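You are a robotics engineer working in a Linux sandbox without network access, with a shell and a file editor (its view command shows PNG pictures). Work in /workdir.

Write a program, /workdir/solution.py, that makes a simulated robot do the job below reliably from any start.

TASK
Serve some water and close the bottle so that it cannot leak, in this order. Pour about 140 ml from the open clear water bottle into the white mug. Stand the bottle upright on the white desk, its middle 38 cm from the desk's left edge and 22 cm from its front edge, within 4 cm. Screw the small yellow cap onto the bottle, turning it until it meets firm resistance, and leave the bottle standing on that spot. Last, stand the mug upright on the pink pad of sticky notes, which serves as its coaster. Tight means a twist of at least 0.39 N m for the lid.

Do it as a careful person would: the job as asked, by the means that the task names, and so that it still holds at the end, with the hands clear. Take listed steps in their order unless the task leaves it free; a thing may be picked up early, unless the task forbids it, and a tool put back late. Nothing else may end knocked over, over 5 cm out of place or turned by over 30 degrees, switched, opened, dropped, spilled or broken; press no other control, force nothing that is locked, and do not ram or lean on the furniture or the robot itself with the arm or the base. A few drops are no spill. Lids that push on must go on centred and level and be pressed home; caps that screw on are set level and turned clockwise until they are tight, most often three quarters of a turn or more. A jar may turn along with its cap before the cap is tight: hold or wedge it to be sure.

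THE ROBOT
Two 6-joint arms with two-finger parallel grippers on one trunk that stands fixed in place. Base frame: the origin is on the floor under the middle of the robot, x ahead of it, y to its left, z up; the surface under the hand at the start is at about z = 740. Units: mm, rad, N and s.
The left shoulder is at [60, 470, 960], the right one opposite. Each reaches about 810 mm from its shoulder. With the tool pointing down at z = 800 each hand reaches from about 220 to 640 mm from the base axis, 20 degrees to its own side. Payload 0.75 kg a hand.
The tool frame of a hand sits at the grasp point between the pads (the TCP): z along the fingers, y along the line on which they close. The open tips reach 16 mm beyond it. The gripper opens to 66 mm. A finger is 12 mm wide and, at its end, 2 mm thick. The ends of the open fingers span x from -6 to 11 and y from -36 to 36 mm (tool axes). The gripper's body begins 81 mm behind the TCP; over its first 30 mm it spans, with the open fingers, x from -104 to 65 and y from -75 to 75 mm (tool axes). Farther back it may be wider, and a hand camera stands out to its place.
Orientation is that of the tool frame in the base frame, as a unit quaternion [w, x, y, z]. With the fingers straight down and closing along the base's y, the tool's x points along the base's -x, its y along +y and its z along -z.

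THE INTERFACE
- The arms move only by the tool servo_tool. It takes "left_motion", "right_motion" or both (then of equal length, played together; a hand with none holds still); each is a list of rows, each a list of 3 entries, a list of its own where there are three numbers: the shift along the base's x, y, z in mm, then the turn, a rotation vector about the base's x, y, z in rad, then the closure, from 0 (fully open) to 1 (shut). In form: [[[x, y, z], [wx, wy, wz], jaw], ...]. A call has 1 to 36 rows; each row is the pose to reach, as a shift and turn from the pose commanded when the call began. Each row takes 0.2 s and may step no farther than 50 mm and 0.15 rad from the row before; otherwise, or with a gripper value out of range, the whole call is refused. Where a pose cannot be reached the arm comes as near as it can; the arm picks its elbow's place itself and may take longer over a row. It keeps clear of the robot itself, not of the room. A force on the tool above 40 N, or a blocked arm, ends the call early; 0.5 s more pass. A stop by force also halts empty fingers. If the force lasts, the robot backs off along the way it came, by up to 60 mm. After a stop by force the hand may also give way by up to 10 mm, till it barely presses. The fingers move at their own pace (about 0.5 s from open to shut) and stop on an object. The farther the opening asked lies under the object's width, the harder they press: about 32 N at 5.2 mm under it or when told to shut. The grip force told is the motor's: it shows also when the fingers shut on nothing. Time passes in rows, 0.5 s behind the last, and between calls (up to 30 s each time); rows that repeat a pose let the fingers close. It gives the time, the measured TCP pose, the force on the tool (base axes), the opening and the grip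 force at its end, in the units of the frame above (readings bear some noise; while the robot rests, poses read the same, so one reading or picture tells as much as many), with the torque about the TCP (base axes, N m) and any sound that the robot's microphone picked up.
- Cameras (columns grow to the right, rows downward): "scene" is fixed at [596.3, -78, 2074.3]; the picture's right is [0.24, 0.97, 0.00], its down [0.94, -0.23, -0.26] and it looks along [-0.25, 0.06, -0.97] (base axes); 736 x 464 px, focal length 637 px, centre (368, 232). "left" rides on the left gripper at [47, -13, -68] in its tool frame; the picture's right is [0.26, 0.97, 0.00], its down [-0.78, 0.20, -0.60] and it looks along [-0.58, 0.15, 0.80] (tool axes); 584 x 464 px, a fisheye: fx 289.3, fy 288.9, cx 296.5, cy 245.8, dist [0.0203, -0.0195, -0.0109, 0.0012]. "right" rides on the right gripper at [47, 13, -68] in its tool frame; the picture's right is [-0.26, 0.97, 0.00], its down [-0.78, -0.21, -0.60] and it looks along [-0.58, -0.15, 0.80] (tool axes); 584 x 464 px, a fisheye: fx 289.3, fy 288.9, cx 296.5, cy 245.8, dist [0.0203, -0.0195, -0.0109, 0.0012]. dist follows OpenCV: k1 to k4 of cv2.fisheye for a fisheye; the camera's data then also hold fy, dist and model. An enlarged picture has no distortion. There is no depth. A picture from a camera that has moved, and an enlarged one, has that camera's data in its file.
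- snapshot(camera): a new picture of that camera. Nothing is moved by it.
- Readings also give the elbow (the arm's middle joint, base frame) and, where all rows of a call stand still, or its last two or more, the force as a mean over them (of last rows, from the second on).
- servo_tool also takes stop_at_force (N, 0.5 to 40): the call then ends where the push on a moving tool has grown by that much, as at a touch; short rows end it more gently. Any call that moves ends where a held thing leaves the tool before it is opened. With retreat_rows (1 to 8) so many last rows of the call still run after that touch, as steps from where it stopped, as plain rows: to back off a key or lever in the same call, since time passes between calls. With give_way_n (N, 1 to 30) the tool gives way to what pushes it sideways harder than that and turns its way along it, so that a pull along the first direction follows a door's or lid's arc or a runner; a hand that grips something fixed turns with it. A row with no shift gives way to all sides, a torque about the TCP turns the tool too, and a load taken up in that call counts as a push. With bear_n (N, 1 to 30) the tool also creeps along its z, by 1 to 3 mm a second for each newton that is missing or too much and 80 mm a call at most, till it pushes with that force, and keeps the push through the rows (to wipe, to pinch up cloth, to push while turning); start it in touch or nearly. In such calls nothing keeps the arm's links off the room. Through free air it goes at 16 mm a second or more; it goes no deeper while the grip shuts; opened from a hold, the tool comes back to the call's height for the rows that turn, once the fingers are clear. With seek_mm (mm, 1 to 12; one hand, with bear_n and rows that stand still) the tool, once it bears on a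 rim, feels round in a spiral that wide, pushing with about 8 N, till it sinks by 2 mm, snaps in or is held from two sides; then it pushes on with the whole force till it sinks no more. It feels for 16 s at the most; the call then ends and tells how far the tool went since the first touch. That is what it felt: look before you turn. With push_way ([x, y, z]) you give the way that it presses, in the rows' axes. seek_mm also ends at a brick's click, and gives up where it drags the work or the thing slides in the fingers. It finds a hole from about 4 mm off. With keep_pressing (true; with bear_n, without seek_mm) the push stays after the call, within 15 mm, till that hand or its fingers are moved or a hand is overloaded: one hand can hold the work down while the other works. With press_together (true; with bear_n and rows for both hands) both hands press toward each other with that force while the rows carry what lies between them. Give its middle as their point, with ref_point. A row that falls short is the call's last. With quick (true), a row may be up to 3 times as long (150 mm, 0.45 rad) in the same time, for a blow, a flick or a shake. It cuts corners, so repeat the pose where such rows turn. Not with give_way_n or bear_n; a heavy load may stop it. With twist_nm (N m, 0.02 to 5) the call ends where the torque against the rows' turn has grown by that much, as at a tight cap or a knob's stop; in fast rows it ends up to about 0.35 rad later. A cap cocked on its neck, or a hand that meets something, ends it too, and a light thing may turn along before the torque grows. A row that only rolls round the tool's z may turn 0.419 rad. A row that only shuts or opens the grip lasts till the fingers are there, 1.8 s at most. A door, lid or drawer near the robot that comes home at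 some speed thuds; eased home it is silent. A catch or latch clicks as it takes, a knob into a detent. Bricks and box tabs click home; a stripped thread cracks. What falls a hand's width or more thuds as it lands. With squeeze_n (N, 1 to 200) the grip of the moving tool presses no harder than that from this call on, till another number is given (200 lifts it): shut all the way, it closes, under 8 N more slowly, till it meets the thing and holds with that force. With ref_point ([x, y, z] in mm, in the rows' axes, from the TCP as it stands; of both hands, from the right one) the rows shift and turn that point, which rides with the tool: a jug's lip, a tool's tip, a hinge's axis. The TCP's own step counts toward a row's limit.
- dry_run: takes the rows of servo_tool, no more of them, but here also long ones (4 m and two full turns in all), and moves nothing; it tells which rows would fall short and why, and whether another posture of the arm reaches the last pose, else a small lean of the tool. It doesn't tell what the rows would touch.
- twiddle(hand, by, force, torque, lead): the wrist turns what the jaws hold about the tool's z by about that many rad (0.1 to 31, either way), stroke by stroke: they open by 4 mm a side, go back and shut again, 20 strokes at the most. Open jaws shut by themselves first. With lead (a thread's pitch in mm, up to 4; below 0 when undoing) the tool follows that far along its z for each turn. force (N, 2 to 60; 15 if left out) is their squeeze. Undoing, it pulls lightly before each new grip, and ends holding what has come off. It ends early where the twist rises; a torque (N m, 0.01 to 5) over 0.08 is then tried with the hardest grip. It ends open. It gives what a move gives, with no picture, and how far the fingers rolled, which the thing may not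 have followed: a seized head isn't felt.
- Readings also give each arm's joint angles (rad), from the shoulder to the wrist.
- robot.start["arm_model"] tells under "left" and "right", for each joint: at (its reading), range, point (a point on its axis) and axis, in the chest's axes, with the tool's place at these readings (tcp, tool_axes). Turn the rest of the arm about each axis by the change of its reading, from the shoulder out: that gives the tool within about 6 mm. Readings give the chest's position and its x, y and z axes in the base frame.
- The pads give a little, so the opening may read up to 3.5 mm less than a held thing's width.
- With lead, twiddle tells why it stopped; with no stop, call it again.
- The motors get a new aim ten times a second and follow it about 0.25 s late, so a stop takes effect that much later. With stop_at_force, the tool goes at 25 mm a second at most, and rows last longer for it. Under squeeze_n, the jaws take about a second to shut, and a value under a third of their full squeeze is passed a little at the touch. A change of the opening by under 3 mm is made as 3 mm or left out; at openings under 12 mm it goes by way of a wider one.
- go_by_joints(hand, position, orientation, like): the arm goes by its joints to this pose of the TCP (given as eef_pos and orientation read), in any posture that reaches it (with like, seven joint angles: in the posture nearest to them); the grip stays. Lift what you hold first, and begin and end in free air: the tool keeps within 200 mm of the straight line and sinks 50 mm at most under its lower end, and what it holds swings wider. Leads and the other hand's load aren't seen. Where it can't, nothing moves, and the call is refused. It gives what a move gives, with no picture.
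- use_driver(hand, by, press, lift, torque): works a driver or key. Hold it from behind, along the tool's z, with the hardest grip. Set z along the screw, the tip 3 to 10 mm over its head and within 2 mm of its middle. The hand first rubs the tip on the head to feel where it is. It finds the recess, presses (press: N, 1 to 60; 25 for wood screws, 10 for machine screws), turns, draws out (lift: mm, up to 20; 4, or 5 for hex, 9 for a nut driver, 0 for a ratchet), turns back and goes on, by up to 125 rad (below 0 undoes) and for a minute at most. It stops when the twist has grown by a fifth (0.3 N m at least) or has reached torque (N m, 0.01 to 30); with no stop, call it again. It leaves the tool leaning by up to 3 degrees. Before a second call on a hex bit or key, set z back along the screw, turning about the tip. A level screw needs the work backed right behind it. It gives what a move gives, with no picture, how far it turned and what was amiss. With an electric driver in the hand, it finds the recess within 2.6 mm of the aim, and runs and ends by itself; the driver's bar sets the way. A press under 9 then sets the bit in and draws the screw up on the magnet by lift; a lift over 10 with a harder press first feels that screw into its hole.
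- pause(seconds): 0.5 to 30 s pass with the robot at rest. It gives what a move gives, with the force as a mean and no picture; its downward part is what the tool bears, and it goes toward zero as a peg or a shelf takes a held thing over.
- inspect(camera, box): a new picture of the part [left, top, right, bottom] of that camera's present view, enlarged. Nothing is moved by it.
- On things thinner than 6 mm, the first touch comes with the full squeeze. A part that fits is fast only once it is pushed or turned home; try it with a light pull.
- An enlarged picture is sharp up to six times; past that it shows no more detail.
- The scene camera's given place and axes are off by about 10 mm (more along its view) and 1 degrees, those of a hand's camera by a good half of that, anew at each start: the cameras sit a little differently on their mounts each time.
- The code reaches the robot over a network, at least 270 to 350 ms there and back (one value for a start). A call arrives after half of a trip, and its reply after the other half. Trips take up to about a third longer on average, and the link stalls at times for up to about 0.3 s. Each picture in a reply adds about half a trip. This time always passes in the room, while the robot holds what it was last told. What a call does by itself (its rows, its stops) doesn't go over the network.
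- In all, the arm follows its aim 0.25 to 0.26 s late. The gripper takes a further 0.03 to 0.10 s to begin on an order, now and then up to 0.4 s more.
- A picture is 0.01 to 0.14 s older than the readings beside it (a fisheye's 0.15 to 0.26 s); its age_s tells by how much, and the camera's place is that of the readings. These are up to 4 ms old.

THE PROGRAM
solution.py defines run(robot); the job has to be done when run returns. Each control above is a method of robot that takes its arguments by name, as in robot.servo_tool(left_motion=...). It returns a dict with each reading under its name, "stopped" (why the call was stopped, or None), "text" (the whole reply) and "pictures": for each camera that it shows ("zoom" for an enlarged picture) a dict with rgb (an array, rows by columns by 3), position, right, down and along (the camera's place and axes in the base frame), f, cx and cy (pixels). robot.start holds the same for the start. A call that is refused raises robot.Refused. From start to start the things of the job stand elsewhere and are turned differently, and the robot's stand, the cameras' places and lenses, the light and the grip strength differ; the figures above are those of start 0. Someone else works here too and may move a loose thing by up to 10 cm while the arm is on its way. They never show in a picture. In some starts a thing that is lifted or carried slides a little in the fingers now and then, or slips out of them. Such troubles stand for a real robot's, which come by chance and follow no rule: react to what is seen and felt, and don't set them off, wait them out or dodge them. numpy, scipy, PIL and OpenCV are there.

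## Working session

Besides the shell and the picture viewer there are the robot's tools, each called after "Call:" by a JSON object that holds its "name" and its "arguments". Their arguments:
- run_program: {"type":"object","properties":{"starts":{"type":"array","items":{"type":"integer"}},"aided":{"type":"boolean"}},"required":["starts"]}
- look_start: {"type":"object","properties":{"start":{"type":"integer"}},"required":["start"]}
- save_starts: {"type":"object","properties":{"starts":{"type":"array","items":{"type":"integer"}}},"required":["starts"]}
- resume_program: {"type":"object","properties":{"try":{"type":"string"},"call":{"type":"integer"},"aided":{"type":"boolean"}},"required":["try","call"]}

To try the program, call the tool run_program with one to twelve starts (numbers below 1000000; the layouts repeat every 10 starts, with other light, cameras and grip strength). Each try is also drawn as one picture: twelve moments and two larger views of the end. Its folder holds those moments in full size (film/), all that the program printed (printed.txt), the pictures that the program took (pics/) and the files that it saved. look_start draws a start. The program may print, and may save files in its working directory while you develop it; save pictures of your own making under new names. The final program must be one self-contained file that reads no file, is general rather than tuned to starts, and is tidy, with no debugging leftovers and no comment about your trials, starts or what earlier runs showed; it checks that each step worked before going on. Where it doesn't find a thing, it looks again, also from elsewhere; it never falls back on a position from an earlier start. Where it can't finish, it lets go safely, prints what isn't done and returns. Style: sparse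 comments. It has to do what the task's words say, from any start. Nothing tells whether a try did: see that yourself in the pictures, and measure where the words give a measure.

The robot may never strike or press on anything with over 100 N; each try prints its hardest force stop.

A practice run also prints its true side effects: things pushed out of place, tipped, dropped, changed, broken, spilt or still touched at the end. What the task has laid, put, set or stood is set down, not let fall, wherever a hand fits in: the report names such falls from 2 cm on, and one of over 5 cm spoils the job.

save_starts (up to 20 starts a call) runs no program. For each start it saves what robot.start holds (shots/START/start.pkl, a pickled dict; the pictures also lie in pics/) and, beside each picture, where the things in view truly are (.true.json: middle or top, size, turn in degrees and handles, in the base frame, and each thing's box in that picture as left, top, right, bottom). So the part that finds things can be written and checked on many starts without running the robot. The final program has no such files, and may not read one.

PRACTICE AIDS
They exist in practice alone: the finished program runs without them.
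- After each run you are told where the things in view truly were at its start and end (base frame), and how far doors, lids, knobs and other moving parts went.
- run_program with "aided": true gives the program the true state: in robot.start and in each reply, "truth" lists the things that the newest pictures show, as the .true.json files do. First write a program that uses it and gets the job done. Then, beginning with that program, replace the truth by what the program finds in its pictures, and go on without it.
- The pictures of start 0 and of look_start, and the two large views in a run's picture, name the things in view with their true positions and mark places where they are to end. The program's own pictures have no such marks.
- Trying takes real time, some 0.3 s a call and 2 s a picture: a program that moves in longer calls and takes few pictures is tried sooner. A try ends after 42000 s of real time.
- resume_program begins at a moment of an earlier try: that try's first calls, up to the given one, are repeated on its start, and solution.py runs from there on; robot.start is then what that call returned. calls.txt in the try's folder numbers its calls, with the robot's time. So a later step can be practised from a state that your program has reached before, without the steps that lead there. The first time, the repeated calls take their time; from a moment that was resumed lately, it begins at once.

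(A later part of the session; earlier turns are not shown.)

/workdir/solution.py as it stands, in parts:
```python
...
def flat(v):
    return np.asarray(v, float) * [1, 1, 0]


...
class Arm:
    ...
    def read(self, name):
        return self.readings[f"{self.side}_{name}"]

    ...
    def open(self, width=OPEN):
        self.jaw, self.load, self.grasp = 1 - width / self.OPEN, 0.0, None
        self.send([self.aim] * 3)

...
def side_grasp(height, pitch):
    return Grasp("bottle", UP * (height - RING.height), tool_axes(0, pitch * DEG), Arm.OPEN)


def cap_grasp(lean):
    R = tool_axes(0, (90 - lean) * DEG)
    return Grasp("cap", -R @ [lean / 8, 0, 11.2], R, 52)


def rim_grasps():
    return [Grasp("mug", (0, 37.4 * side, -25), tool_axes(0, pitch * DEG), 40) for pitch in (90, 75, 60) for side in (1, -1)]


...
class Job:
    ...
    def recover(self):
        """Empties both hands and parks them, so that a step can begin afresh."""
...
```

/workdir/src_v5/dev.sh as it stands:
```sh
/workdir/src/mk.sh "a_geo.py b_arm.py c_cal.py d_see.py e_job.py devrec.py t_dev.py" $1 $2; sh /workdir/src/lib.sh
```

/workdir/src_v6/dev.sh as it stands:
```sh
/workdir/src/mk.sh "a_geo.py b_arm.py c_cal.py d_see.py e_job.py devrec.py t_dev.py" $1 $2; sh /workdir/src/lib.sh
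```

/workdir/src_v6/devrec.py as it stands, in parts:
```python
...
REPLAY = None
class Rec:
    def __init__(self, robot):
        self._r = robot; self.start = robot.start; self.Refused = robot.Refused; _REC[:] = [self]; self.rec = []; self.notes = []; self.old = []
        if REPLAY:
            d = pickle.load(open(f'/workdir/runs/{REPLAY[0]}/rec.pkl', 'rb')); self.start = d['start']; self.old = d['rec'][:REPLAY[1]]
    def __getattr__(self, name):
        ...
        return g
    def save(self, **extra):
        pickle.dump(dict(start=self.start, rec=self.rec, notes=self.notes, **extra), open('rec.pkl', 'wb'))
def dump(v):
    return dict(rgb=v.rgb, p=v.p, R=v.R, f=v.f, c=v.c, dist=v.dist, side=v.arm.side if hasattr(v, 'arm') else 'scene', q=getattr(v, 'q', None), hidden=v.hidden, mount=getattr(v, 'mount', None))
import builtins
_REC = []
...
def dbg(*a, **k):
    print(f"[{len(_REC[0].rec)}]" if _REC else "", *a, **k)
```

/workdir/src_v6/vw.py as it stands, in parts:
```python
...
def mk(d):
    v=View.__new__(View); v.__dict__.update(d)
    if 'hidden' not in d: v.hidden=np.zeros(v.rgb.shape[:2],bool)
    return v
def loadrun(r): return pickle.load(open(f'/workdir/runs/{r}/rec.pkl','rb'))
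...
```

Call:
{"name": "run_program", "arguments": {"starts": [30,31,32,33,34], "aided": true}}

```text
start 30: the program ran to its end; ended at 441 s after 218 calls; force stops 0; side effects: none; picture: runs/028_start30/film.png
truly, at the start (base frame, mm): water bottle middle [574.0, -49.0, 846.0], turned 119.0 degrees; mug middle [430.0, 32.0, 787.0], turned -179.0 degrees; sticky notes middle [283.0, 219.0, 745.0], turned 142.0 degrees; wax heater lid middle [346.0, -294.0, 847.0], turned -90.0 degrees; wax heater middle [346.0, -294.0, 783.0], turned -90.0 degrees; lid middle [300.0, -140.0, 746.0], turned -90.0 degrees; heater dial middle [312.0, -382.0, 786.0], turned to 0.0 degrees (shut 0.0, open 240.0); wax heater cord middle [431.0, -308.0, 747.0]; wax heater plug middle [506.0, -297.0, 760.0], turned -72.0 degrees
truly, at the end (base frame, mm): water bottle middle [423.0, -77.0, 846.0], turned 115.0 degrees; mug middle [280.0, 204.0, 797.0], turned -107.0 degrees; white desk top top [580.0, -550.0, 740.0], turned -90.0 degrees; sticky notes middle [283.0, 219.0, 745.0], turned 142.0 degrees; wax heater lid middle [346.0, -294.0, 847.0], turned -90.0 degrees; heater dial middle [312.0, -382.0, 786.0], turned to 0.0 degrees (shut 0.0, open 240.0); wax heater middle [346.0, -294.0, 783.0], turned -90.0 degrees; lid middle [423.0, -77.0, 950.0], turned 140.0 degrees; wax heater cord middle [431.0, -308.0, 747.0]; bag of terminals middle [397.0, -636.0, 787.0], turned -90.0 degrees; wax heater plug middle [506.0, -297.0, 760.0], turned -72.0 degrees
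truly, parts that move: heater dial turns from 0 (shut) to 240 (open) degrees: 0 at the start, 0 to 0 on the way, 0 at the end; carton flap turns from 0 (shut) to 170 (open) degrees: 26.9 at the start, 26.9 to 26.9 on the way, 26.9 at the end
ered 8 [ 0.36 -0.14  9.43] [ 0.29 -0.69 -0.36] [-4.2, -8.8, 8.4]
[127] lowered -1 [ 0.22 -0.33  1.79] [ 0.26 -0.88 -0.23] [-4.6, -9.3, 8.8]
[128] lowered -10 [2.52 2.1  0.96] [ 0.97 -1.74 -0.12] [-5.0, -6.1, 10.9]
[132] look right bottle [426.72 -77.95 942.34] [15.13  6.    2.16] 0.97 True
[132] == closing the bottle 235.0
[134] look right cap [ 294.69 -140.5   747.01] [0.23 0.8  0.  ] 0.86 False
[136] look right cap [ 294.15 -141.06  747.01] [-0.54 -0.56  0.  ] 0.89 False
[141] took cap 30.7 [0.48 0.71 0.12] 74.50022992257043 -1.0
[145] look left bottle [423.98 -82.27 939.62] [12.84  0.14 -0.56] 0.65 True
[147] look left bottle [422.62 -79.53 940.78] [10.88  0.1   0.6 ] 0.72 True
[150] took bottle 56.1 [ 1.21 -0.02  1.34] -17.557355075277123 -0.25881904510252074
[154] align [-1.2   0.44  1.8 ] 0.83 [ 3.84 -2.24  0.  ] 0.51
[157] pressed [ 0.39 -0.54 -0.34] [17.9, 21.1, 6.9]
[159] turn 60 0.05 None [ 0.65 -0.34  1.05] [0.0, 0.24, -0.23] 56.1
[160] turn 120 0.08 None [0.63 0.22 1.03] [0.08, 0.09, -0.16] 56.1
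[161] turn 180 0.1 None [0.02 0.84 0.42] [0.13, -0.06, -0.11] 56.1
[162] turn 240 0.05 None [0.03 0.69 0.51] [0.21, -0.26, -0.01] 56.1
[163] turn 254 -0.42 stopped in row 5 (right hand): the torque grew by the amount asked; the commanded pose is now the measured one [-0.1   0.43  0.34] [0.02, 0.11, 0.18] 56.1
[164] turn 258 0.47 None [0.05 0.44 0.56] [-0.13, -0.02, -0.42] 56.1
[165] turn 262 0.64 None [0.51 1.13 0.81] [-0.21, -0.26, -0.34] 56.1
[165] == letting go of the bottle 321.6
[181] find bottle [417.44 -79.59 940.28] 0.8906854871493668
[182] == standing the mug on the pad 363.9
[184] look left mug [444.15  29.91 835.97] [-0.4   0.04  0.  ] 0.76 False
[186] look left mug [444.13  29.51 835.97] [-0.03 -0.4   0.  ] 0.77 False
[192] took mug 7.3 [-1.28  1.37  2.77] -80.0 -0.8660254037844382
[195] pad [280.   220.   750.28] [280.   216.   750.28]
[197] lowered 41 [-2.27  2.17 37.81] [ 0.78  0.51 -0.74] [-2.1, 1.2, 2.3]
[198] lowered 32 [-1.71  1.96 29.09] [ 0.79  0.33 -0.32] [0.6, -1.6, 3.1]
[199] lowered 23 [-2.08  1.94 20.5 ] [ 0.73  0.38 -0.4 ] [0.6, -2.0, 3.6]
[200] lowered 14 [-2.28  1.59 11.3 ] [ 0.69  0.44 -0.59] [0.6, -2.6, 3.0]
[201] lowered 5 [-1.09  1.45  5.36] [ 0.24 -0.07 -0.74] [-1.4, 1.5, 10.8]
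[202] lowered -4 [ 2.34 -0.23  3.12] [-0.15 -1.11 -0.84] [-3.4, 9.8, 21.5]
[206] look left mug [284.07 220.42 845.28] [2.61 2.27 0.  ] 0.67 False
[207] == clearing the hands 408.6
[217] find bottle [417.44 -79.49 940.32] 0.8909103817409939
Done.

start 31: the program ran to its end; ended at 419 s after 217 calls; force stops 0; side effects: none; picture: runs/028_start31/film.png
truly, at the start (base frame, mm): water bottle middle [468.0, -136.0, 846.0], turned -86.0 degrees; mug middle [375.0, 53.0, 787.0], turned -170.0 degrees; sticky notes middle [305.0, 196.0, 745.0], turned 42.0 degrees; wax heater lid middle [346.0, -294.0, 847.0], turned -90.0 degrees; wax heater middle [346.0, -294.0, 783.0], turned -90.0 degrees; heater dial middle [312.0, -382.0, 786.0], turned to 0.0 degrees (shut 0.0, open 240.0); lid middle [300.0, -140.0, 746.0], turned -90.0 degrees; wax heater cord middle [431.0, -308.0, 747.0]; wax heater plug middle [507.0, -297.0, 760.0], turned -72.0 degrees; round mouse mat middle [575.0, -273.0, 741.0], turned -90.0 degrees; mouse middle [608.0, -226.0, 761.0], turned -82.0 degrees; silver striped mouse middle [615.0, -303.0, 761.0], turned -76.0 degrees; mouse cord middle [630.0, -186.0, 752.0]; screw middle [528.0, 55.0, 742.0], turned -83.0 degrees
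truly, at the end (base frame, mm): water bottle middle [420.0, -85.0, 846.0], turned -58.0 degrees; mug middle [298.0, 178.0, 797.0], turned -106.0 degrees; white desk top top [580.0, -550.0, 740.0], turned -90.0 degrees; sticky notes middle [305.0, 196.0, 745.0], turned 42.0 degrees; wax heater lid middle [346.0, -294.0, 847.0], turned -90.0 degrees; heater dial middle [312.0, -382.0, 786.0], turned to 0.0 degrees (shut 0.0, open 240.0); wax heater middle [346.0, -294.0, 783.0], turned -90.0 degrees; lid middle [420.0, -85.0, 950.0], turned 142.0 degrees; bag of terminals middle [397.0, -636.0, 787.0], turned -90.0 degrees; wax heater cord middle [431.0, -308.0, 747.0]; wax heater plug middle [507.0, -297.0, 760.0], turned -72.0 degrees
truly, parts that move: heater dial turns from 0 (shut) to 240 (open) degrees: 0 at the start, 0 to 0 on the way, 0 at the end; carton flap turns from 0 (shut) to 170 (open) degrees: 26.9 at the start, 26.9 to 26.9 on the way, 26.9 at the end
4] lowered -10 [ 1.74  0.55 -7.74] [ 0.05 -0.79  0.18] [-6.3, -10.4, 7.0]
[125] lowered -19 [ 4.59  1.31 -8.28] [ 0.45 -1.41 -0.03] [-7.4, -11.1, 13.4]
[129] look right bottle [426.81 -81.21 941.31] [ 9.31  4.19 -2.84] 0.8 True
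[129] == closing the bottle 219.6
[131] look right cap [ 297.85 -138.17  751.32] [-1.25  0.37  0.  ] 0.89 False
[133] look right cap [ 297.51 -138.62  751.32] [-0.34 -0.45  0.  ] 0.92 False
[138] took cap 30.5 [ 0.03 -0.51 -3.04] 74.19556180112878 -1.0
[142] look left bottle [436.35 -87.72 938.19] [19.3  -4.52 -5.96] 0.72 True
[144] look left bottle [419.56 -83.9  945.75] [ 2.24 -1.66  1.6 ] 0.7 True
[148] took bottle 57.0 [ 0.39 -0.61 -0.22] -17.16102659632941 -0.25881904510252074
[152] align [-0.16  0.6  -1.48] 0.83 [ 2.4  -0.76  0.  ] 0.45
[158] pressed [ 1.46 -1.75 -0.08] [20.2, 19.8, 6.5]
[160] turn 60 0.08 None [-0.36 -0.16  0.82] [-0.03, -0.22, 0.17] 57.0
[161] turn 120 0.07 None [-1.31  1.13  0.74] [-0.01, -0.11, 0.0] 57.0
[162] turn 180 0.08 None [-2.67  1.79  0.43] [0.03, -0.03, 0.14] 56.8
[163] turn 240 0.05 None [-2.1   1.47  0.33] [0.03, -0.28, 0.06] 56.8
[164] turn 254 -0.28 stopped in row 5 (right hand): the torque grew by the amount asked; the commanded pose is now the measured one [-2.76  2.06  0.06] [-0.02, 0.11, -0.17] 56.5
[165] turn 258 0.4 None [-2.5   1.92  0.54] [-0.18, 0.14, -0.42] 56.2
[166] turn 262 0.51 None [-2.24  2.08  0.79] [-0.16, -0.09, -0.24] 56.2
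[167] turn 266 0.58 None [-1.87  1.74  1.14] [-0.09, 0.06, -0.52] 56.2
[167] == letting go of the bottle 310.3
[183] find bottle [416.43 -81.75 942.89] 0.8637530136108399
[184] == standing the mug on the pad 351.6
[186] look left mug [391.1   57.58 839.96] [-0.    0.16  0.  ] 0.87 False
[188] look left mug [390.84  57.8  839.96] [-0.25  0.22  0.  ] 0.67 False
[191] took mug 4.2 [ 0.46  0.09 -0.25] -50.0 -1.0
[194] pad [302.   196.   754.25] [302.   194.   754.25]
[196] lowered 42 [-0.24  2.09 39.98] [0.29 0.21 0.26] [1.0, -2.0, 3.4]
[197] lowered 33 [ 0.65  1.38 30.99] [0.3  0.2  0.28] [3.0, -1.5, 2.1]
[198] lowered 24 [ 0.34  1.56 21.69] [0.31 0.19 0.29] [2.8, -2.8, 3.3]
[199] lowered 15 [ 0.33  1.84 12.7 ] [0.32 0.18 0.31] [2.9, -1.5, 1.0]
[200] lowered 6 [-0.18  2.42  3.5 ] [0.33 0.16 0.33] [2.0, -2.7, 2.0]
[201] lowered -3 [ 0.7   1.15 -0.82] [ 0.27 -0.09  0.68] [0.1, -0.1, 17.0]
[205] look left mug [298.25 197.32 849.25] [-4.82  1.34  0.  ] 0.71 False
[206] == clearing the hands 390.9
[216] find bottle [416.43 -81.81 943.05] 0.8629058202107748
Done.

start 32: the program ran to its end; ended at 489 s after 255 calls; force stops 0; side effects: none; picture: runs/028_start32/film.png
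truly, at the start (base frame, mm): water bottle middle [581.0, -142.0, 846.0], turned 95.0 degrees; mug middle [359.0, -26.0, 787.0], turned 159.0 degrees; white desk top top [580.0, -600.0, 740.0], turned -90.0 degrees; sticky notes middle [398.0, 156.0, 745.0], turned 32.0 degrees; wax heater lid middle [346.0, -344.0, 847.0], turned -90.0 degrees; lid middle [300.0, -190.0, 746.0], turned -90.0 degrees; wax heater middle [346.0, -344.0, 783.0], turned -90.0 degrees; heater dial middle [312.0, -432.0, 786.0], turned to 0.0 degrees (shut 0.0, open 240.0); wax heater cord middle [431.0, -358.0, 747.0]; wax heater plug middle [507.0, -347.0, 760.0], turned -72.0 degrees
truly, at the end (base frame, mm): water bottle middle [421.0, -130.0, 846.0], turned 105.0 degrees; mug middle [381.0, 169.0, 797.0], turned 140.0 degrees; white desk top top [580.0, -600.0, 740.0], turned -90.0 degrees; sticky notes middle [398.0, 156.0, 745.0], turned 32.0 degrees; wax heater lid middle [346.0, -344.0, 847.0], turned -90.0 degrees; heater dial middle [312.0, -432.0, 786.0], turned to 0.0 degrees (shut 0.0, open 240.0); lid middle [421.0, -130.0, 950.0], turned 146.0 degrees; wax heater middle [346.0, -344.0, 783.0], turned -90.0 degrees; wax heater cord middle [431.0, -358.0, 747.0]; wax heater plug middle [507.0, -347.0, 760.0], turned -72.0 degrees; bag of terminals middle [397.0, -686.0, 787.0], turned -90.0 degrees
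truly, parts that move: heater dial turns from 0 (shut) to 240 (open) degrees: 0 at the start, 0 to 0 on the way, 0 at the end; carton flap turns from 0 (shut) to 170 (open) degrees: 26.9 at the start, 26.9 to 26.9 on the way, 26.9 at the end
.35 -0.83  0.72] [ 0.06 -0.46 -0.29] [-5.2, -9.7, 7.2]
[165] lowered -9 [ 3.16  1.77 -0.49] [ 0.45 -1.56 -0.22] [-5.8, -9.3, 12.8]
[169] look right bottle [ 427.69 -130.06  938.61] [9.8  1.16 1.  ] 0.88 True
[169] == closing the bottle 293.7
[171] look right cap [ 296.88 -189.91  744.7 ] [-0.92  0.44  0.  ] 0.89 False
[173] look right cap [ 296.54 -190.21  744.7 ] [-0.33 -0.3   0.  ] 0.87 False
[176] took cap 30.0 [-3.02  0.41 -0.65] 69.62403555686825 -1.0
[180] look left bottle [ 420.56 -139.03  934.77] [ 2.71 -8.57 -2.84] 0.68 True
[182] look left bottle [ 418.46 -129.08  938.37] [-1.39  1.22  0.76] 0.65 True
[188] took bottle 55.5 [-0.08 -1.38 -0.04] -89.2062003432642 -0.25881904510252074
[192] align [-0.92  1.    0.28] 0.87 [-2.  -2.2  0. ] 0.42
[194] pressed [ 0.79  0.1  -1.06] [7.4, 6.0, 13.2]
[196] turn 60 0.07 None [-0.44  0.43  0.81] [-0.18, 0.12, -0.39] 55.5
[197] turn 120 0.08 None [-0.47  1.84  0.43] [-0.06, 0.11, -0.18] 55.5
[198] turn 180 0.06 None [-1.28  1.29  1.13] [0.08, -0.16, 0.01] 55.5
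[199] turn 240 0.08 None [-0.57  0.92  0.42] [0.04, -0.12, 0.0] 55.5
[200] turn 253 -0.32 stopped in row 5 (right hand): the torque grew by the amount asked; the commanded pose is now the measured one [-0.67  0.66  0.44] [0.02, -0.06, 0.12] 55.5
[201] turn 257 0.47 None [-0.69  0.83  0.51] [-0.1, 0.3, -0.41] 55.5
[202] turn 261 0.57 None [-0.52  0.69  0.75] [0.11, 0.19, -0.31] 55.5
[202] == letting go of the bottle 377.0
[218] find bottle [ 417.49 -132.09  939.91] 0.845866026197161
[219] == standing the mug on the pad 418.6
[221] look left mug [364.    19.27 833.41] [-0.07  1.45  0.  ] 0.87 False
[223] look left mug [363.77  19.2  833.41] [-0.23 -0.08  0.  ] 0.61 False
[228] took mug 4.1 [-0.51 -0.06 -1.32] -40.0 -1.0
[231] pad [396.   154.   747.71] [396.   154.   747.71]
[233] lowered 43 [-1.5   0.9  40.34] [ 0.33  0.35 -0.3 ] [2.3, -0.5, 1.5]
[234] lowered 34 [-1.8   0.23 32.04] [ 0.29  0.24 -0.29] [1.7, -1.5, 3.2]
[235] lowered 25 [-1.6  -0.03 22.94] [ 0.3   0.23 -0.28] [1.8, 0.0, 2.2]
[236] lowered 16 [-1.5  -0.09 13.84] [ 0.31  0.23 -0.26] [2.9, -0.9, 2.4]
[237] lowered 7 [-1.6  -0.26  5.75] [ 0.31  0.22 -0.25] [2.4, -0.6, 1.7]
[238] lowered -2 [-1.   -0.52  0.84] [ 0.05 -0.17 -0.24] [0.3, 0.1, 10.0]
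[239] lowered -11 [ 0.72 -1.21  0.44] [-0.36 -0.64 -0.6 ] [1.7, 0.6, 23.8]
[243] look left mug [393.42 155.15 842.71] [-2.56  2.75  0.  ] 0.59 False
[244] == clearing the hands 460.5
[254] find bottle [ 418.09 -131.99  939.07] 0.8565403706318623
Done.

start 33: the program ran to its end; ended at 441 s after 225 calls; force stops 0; side effects: none; picture: runs/028_start33/film.png
truly, at the start (base frame, mm): water bottle middle [596.0, -137.0, 846.0], turned -10.0 degrees; mug middle [346.0, 20.0, 787.0], turned -109.0 degrees; white desk top top [580.0, -600.0, 740.0], turned -90.0 degrees; sticky notes middle [448.0, 153.0, 745.0], turned 92.0 degrees; wax heater lid middle [346.0, -344.0, 847.0], turned -90.0 degrees; lid middle [300.0, -190.0, 746.0], turned -90.0 degrees; wax heater middle [346.0, -344.0, 783.0], turned -90.0 degrees; heater dial middle [312.0, -432.0, 786.0], turned to 0.0 degrees (shut 0.0, open 240.0); wax heater cord middle [431.0, -358.0, 747.0]; wax heater plug middle [507.0, -347.0, 760.0], turned -72.0 degrees; mouse middle [608.0, -276.0, 761.0], turned -82.0 degrees; round mouse mat middle [575.0, -323.0, 741.0], turned -90.0 degrees; mouse cord middle [630.0, -236.0, 752.0]
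truly, at the end (base frame, mm): water bottle middle [424.0, -130.0, 846.0], turned 3.0 degrees; mug middle [433.0, 140.0, 797.0], turned -116.0 degrees; white desk top top [580.0, -600.0, 740.0], turned -90.0 degrees; sticky notes middle [448.0, 153.0, 745.0], turned 92.0 degrees; wax heater lid middle [346.0, -344.0, 847.0], turned -90.0 degrees; heater dial middle [312.0, -432.0, 786.0], turned to 0.0 degrees (shut 0.0, open 240.0); lid middle [424.0, -130.0, 950.0], turned 147.0 degrees; wax heater middle [346.0, -344.0, 783.0], turned -90.0 degrees; wax heater cord middle [431.0, -358.0, 747.0]; wax heater plug middle [507.0, -347.0, 760.0], turned -72.0 degrees; bag of terminals middle [397.0, -686.0, 787.0], turned -90.0 degrees
truly, parts that move: heater dial turns from 0 (shut) to 240 (open) degrees: 0 at the start, 0 to 0 on the way, 0 at the end; carton flap turns from 0 (shut) to 170 (open) degrees: 26.9 at the start, 26.9 to 26.9 on the way, 26.9 at the end
85  5.92] [-0.02 -0.22  0.1 ] [-5.3, -6.4, 6.3]
[128] lowered -3 [ 1.33 -1.27 -2.59] [-0.09 -0.29  0.06] [-4.0, -7.6, 7.6]
[129] lowered -12 [ 3.58  1.46 -4.18] [ 0.32 -1.23  0.25] [-5.2, -9.1, 12.1]
[133] look right bottle [ 422.82 -132.71  941.53] [0.11 0.55 0.84] 0.73 True
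[133] == closing the bottle 234.2
[135] look right cap [ 299.82 -191.53  748.51] [-0.66 -0.3   0.  ] 0.93 False
[137] look right cap [ 299.14 -192.77  748.51] [-0.68 -1.24  0.  ] 0.89 False
[143] took cap 30.2 [-0.23 -1.01 -1.68] 69.21808652175761 -1.0
[147] look left bottle [ 425.   -131.81  940.69] [2.38 0.93 0.  ] 0.8 True
[149] look left bottle [ 438.02 -143.79  939.29] [ 13.97 -12.77  -1.4 ] 0.92 True
[157] took bottle 56.2 [-0.68  0.16  0.47] -43.96826114792236 -0.25881904510252074
[161] align [ 1.24  0.2  -1.72] 0.86 [ 0.4  -2.44  0.  ] 0.45
[165] pressed [ 1.14  0.28 -1.02] [9.1, 8.8, 14.6]
[167] turn 60 0.06 None [-0.25 -0.18  0.8 ] [-0.09, 0.02, -0.01] 56.3
[168] turn 120 0.11 None [-1.15 -0.02  1.  ] [-0.12, -0.36, 0.08] 56.3
[169] turn 180 0.05 None [-1.48  0.4   0.6 ] [-0.05, -0.24, 0.0] 56.3
[170] turn 240 0.06 None [-1.7   0.07  1.09] [0.06, 0.15, -0.17] 56.3
[171] turn 252 -0.19 stopped in row 4 (right hand): the torque grew by the amount asked; the commanded pose is now the measured one [0.43 1.26 0.39] [0.06, 0.03, -0.04] 56.3
[172] turn 256 0.42 None [-0.07  0.7   0.76] [-0.32, -0.24, -0.15] 56.3
[173] turn 260 0.62 None [-0.08  0.53  0.93] [-0.27, -0.23, -0.24] 56.3
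[173] == letting go of the bottle 328.7
[189] find bottle [ 424.3  -133.42  940.19] 0.6284982346233572
[190] == standing the mug on the pad 370.8
[192] look left mug [355.63  34.06 836.66] [0.38 1.07 0.  ] 0.87 False
[194] look left mug [355.48  34.   836.66] [-0.15 -0.06  0.  ] 0.68 False
[199] took mug 3.8 [-0.3  -0.62 -1.37] -40.0 -1.0
[202] pad [448.   148.   750.79] [450.   150.   750.79]
[204] lowered 41 [-1.46 -0.24 40.85] [ 0.01  0.17 -0.19] [2.1, -1.0, 2.0]
[205] lowered 32 [-1.73 -0.22 30.31] [ 0.21  0.34 -0.31] [2.9, -0.9, 1.4]
[206] lowered 23 [-1.58 -0.49 21.83] [ 0.08  0.26 -0.37] [3.1, -2.1, 1.7]
[207] lowered 14 [-0.74 -1.06 12.43] [ 0.09  0.25 -0.34] [3.6, -2.0, 2.0]
[208] lowered 5 [-1.51 -0.54  4.7 ] [ 0.25  0.32 -0.46] [3.9, -2.3, 1.2]
[209] lowered -4 [-0.08 -1.31  1.34] [ 0.03  0.03 -0.44] [2.3, -1.9, 10.8]
[213] look left mug [445.73 151.84 845.79] [-2.44  3.71  0.  ] 0.69 False
[214] == clearing the hands 411.3
[224] find bottle [ 423.96 -133.38  940.51] 0.6287351850668595
Done.

start 34: the program ran to its end; ended at 429 s after 221 calls; force stops 0; side effects: none; picture: runs/028_start34/film.png
truly, at the start (base frame, mm): water bottle middle [606.0, -20.0, 846.0], turned 177.0 degrees; mug middle [388.0, 100.0, 787.0], turned -126.0 degrees; white desk top top [580.0, -500.0, 740.0], turned -90.0 degrees; sticky notes middle [330.0, 268.0, 745.0], turned 102.0 degrees; wax heater lid middle [346.0, -244.0, 847.0], turned -90.0 degrees; lid middle [300.0, -90.0, 746.0], turned -90.0 degrees; wax heater middle [346.0, -244.0, 783.0], turned -90.0 degrees; heater dial middle [312.0, -332.0, 786.0], turned to 0.0 degrees (shut 0.0, open 240.0); wax heater cord middle [431.0, -258.0, 747.0]; wax heater plug middle [507.0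, -247.0, 760.0], turned -72.0 degrees
truly, at the end (base frame, mm): water bottle middle [402.0, -47.0, 846.0], turned 169.0 degrees; mug middle [315.0, 263.0, 797.0], turned -137.0 degrees; white desk top top [580.0, -500.0, 740.0], turned -90.0 degrees; sticky notes middle [330.0, 268.0, 745.0], turned 102.0 degrees; wax heater lid middle [346.0, -244.0, 847.0], turned -90.0 degrees; heater dial middle [312.0, -332.0, 786.0], turned to 0.0 degrees (shut 0.0, open 240.0); bag of terminals middle [397.0, -586.0, 787.0], turned -90.0 degrees; wax heater middle [346.0, -244.0, 783.0], turned -90.0 degrees; lid middle [402.0, -47.0, 950.0], turned 125.0 degrees; wax heater cord middle [431.0, -258.0, 747.0]; wax heater plug middle [507.0, -247.0, 760.0], turned -72.0 degrees
truly, parts that move: heater dial turns from 0 (shut) to 240 (open) degrees: 0 at the start, 0 to 0 on the way, 0 at the end; carton flap turns from 0 (shut) to 170 (open) degrees: 26.9 at the start, 26.9 to 26.9 on the way, 26.9 at the end
.05 -0.15 -0.5 ] [-5.7, -11.7, 6.3]
[121] lowered 8 [ 1.83 -0.58 10.86] [ 0.21 -0.31 -0.46] [-2.8, -9.4, 6.7]
[122] lowered -1 [ 1.43 -1.32  1.19] [-0.07 -0.19 -0.52] [-4.7, -11.0, 7.7]
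[123] lowered -10 [ 3.38 -0.21 -1.9 ] [-0.15 -1.1  -0.46] [-3.4, -11.5, 9.9]
[127] look right bottle [411.63 -47.95 940.39] [1.13 2.12 0.4 ] 0.7 True
[127] == closing the bottle 223.2
[129] look right cap [302.83 -89.46 747.46] [-0.06  1.75  0.  ] 0.84 False
[131] look right cap [303.01 -89.07 747.46] [0.18 0.39 0.  ] 0.87 False
[134] took cap 30.4 [ 0.11  0.08 -1.42] -32.66967800738515 -0.9848077530122084
[138] look left bottle [420.39 -53.3  936.23] [ 9.96 -5.31 -3.76] 0.69 True
[140] look left bottle [409.52 -51.08 939.99] [-0.35  0.63  0.  ] 0.64 True
[147] took bottle 56.2 [ 0.38  0.98 -0.67] -10.921058565003415 -0.25881904510252074
[150] align [ 0.72  0.76 -0.12] 0.88 [-0.84  4.    0.  ] 0.44
[156] pressed [ 0.77  0.99 -0.87] [11.9, 14.2, 16.8]
[158] turn 60 0.04 None [ 0.36 -0.04  0.92] [-0.1, 0.1, 0.05] 55.4
[159] turn 120 0.09 None [ 0.31 -0.73  0.84] [0.04, 0.01, -0.2] 55.4
[160] turn 130 0.09 None [ 0.17 -1.01  0.81] [0.03, 0.15, 0.05] 55.4
[166] turn 190 0.03 None [-0.51  0.27  0.84] [0.02, 0.09, -0.2] 55.3
[167] turn 250 0.26 None [-0.51  0.86  1.11] [-0.01, -0.11, -0.17] 55.3
[168] turn 254 0.28 None [-0.64  0.59  1.11] [-0.03, -0.06, -0.19] 55.3
[169] turn 258 0.35 None [-0.88  0.72  1.45] [-0.02, -0.12, -0.27] 55.2
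[170] turn 262 0.4 None [-1.73  1.13  2.05] [-0.04, -0.02, -0.34] 55.0
[171] turn 266 0.52 None [-1.67  1.25  2.3 ] [-0.07, -0.01, -0.58] 54.6
[172] turn 270 0.6 None [-2.12  2.15  2.41] [-0.15, 0.29, -0.8] 54.5
[172] == letting go of the bottle 323.9
[186] find bottle [404.78 -48.37 939.21] 0.7255401611328125
[187] == standing the mug on the pad 363.3
[189] look left mug [403.55 113.15 836.47] [0.6  0.84 0.  ] 0.83 False
[191] look left mug [403.71 113.15 836.47] [0.16 0.   0.  ] 0.59 False
[197] took mug 3.6 [ 0.75 -0.25 -1.35] -50.0 -1.0
[200] pad [334.   266.   750.09] [334.   264.   750.09]
[202] lowered 42 [-1.63  1.69 40.63] [0.08 0.23 0.03] [1.4, 0.1, 3.2]
[203] lowered 33 [-1.24  0.73 31.6 ] [0.45 0.16 0.05] [1.7, -0.6, 2.0]
[204] lowered 24 [-0.9   0.79 23.49] [0.47 0.15 0.08] [2.2, -1.3, 2.3]
[205] lowered 15 [ 1.64  1.45 21.65] [ 0.18 -0.62 -0.68] [0.1, 2.2, 17.0]
[209] look left mug [333.27 272.9  845.09] [-1.38  6.47  0.  ] 0.64 False
[210] == clearing the hands 400.9
[220] find bottle [405.12 -48.13 938.65] 0.7142014503479004
Done.
```

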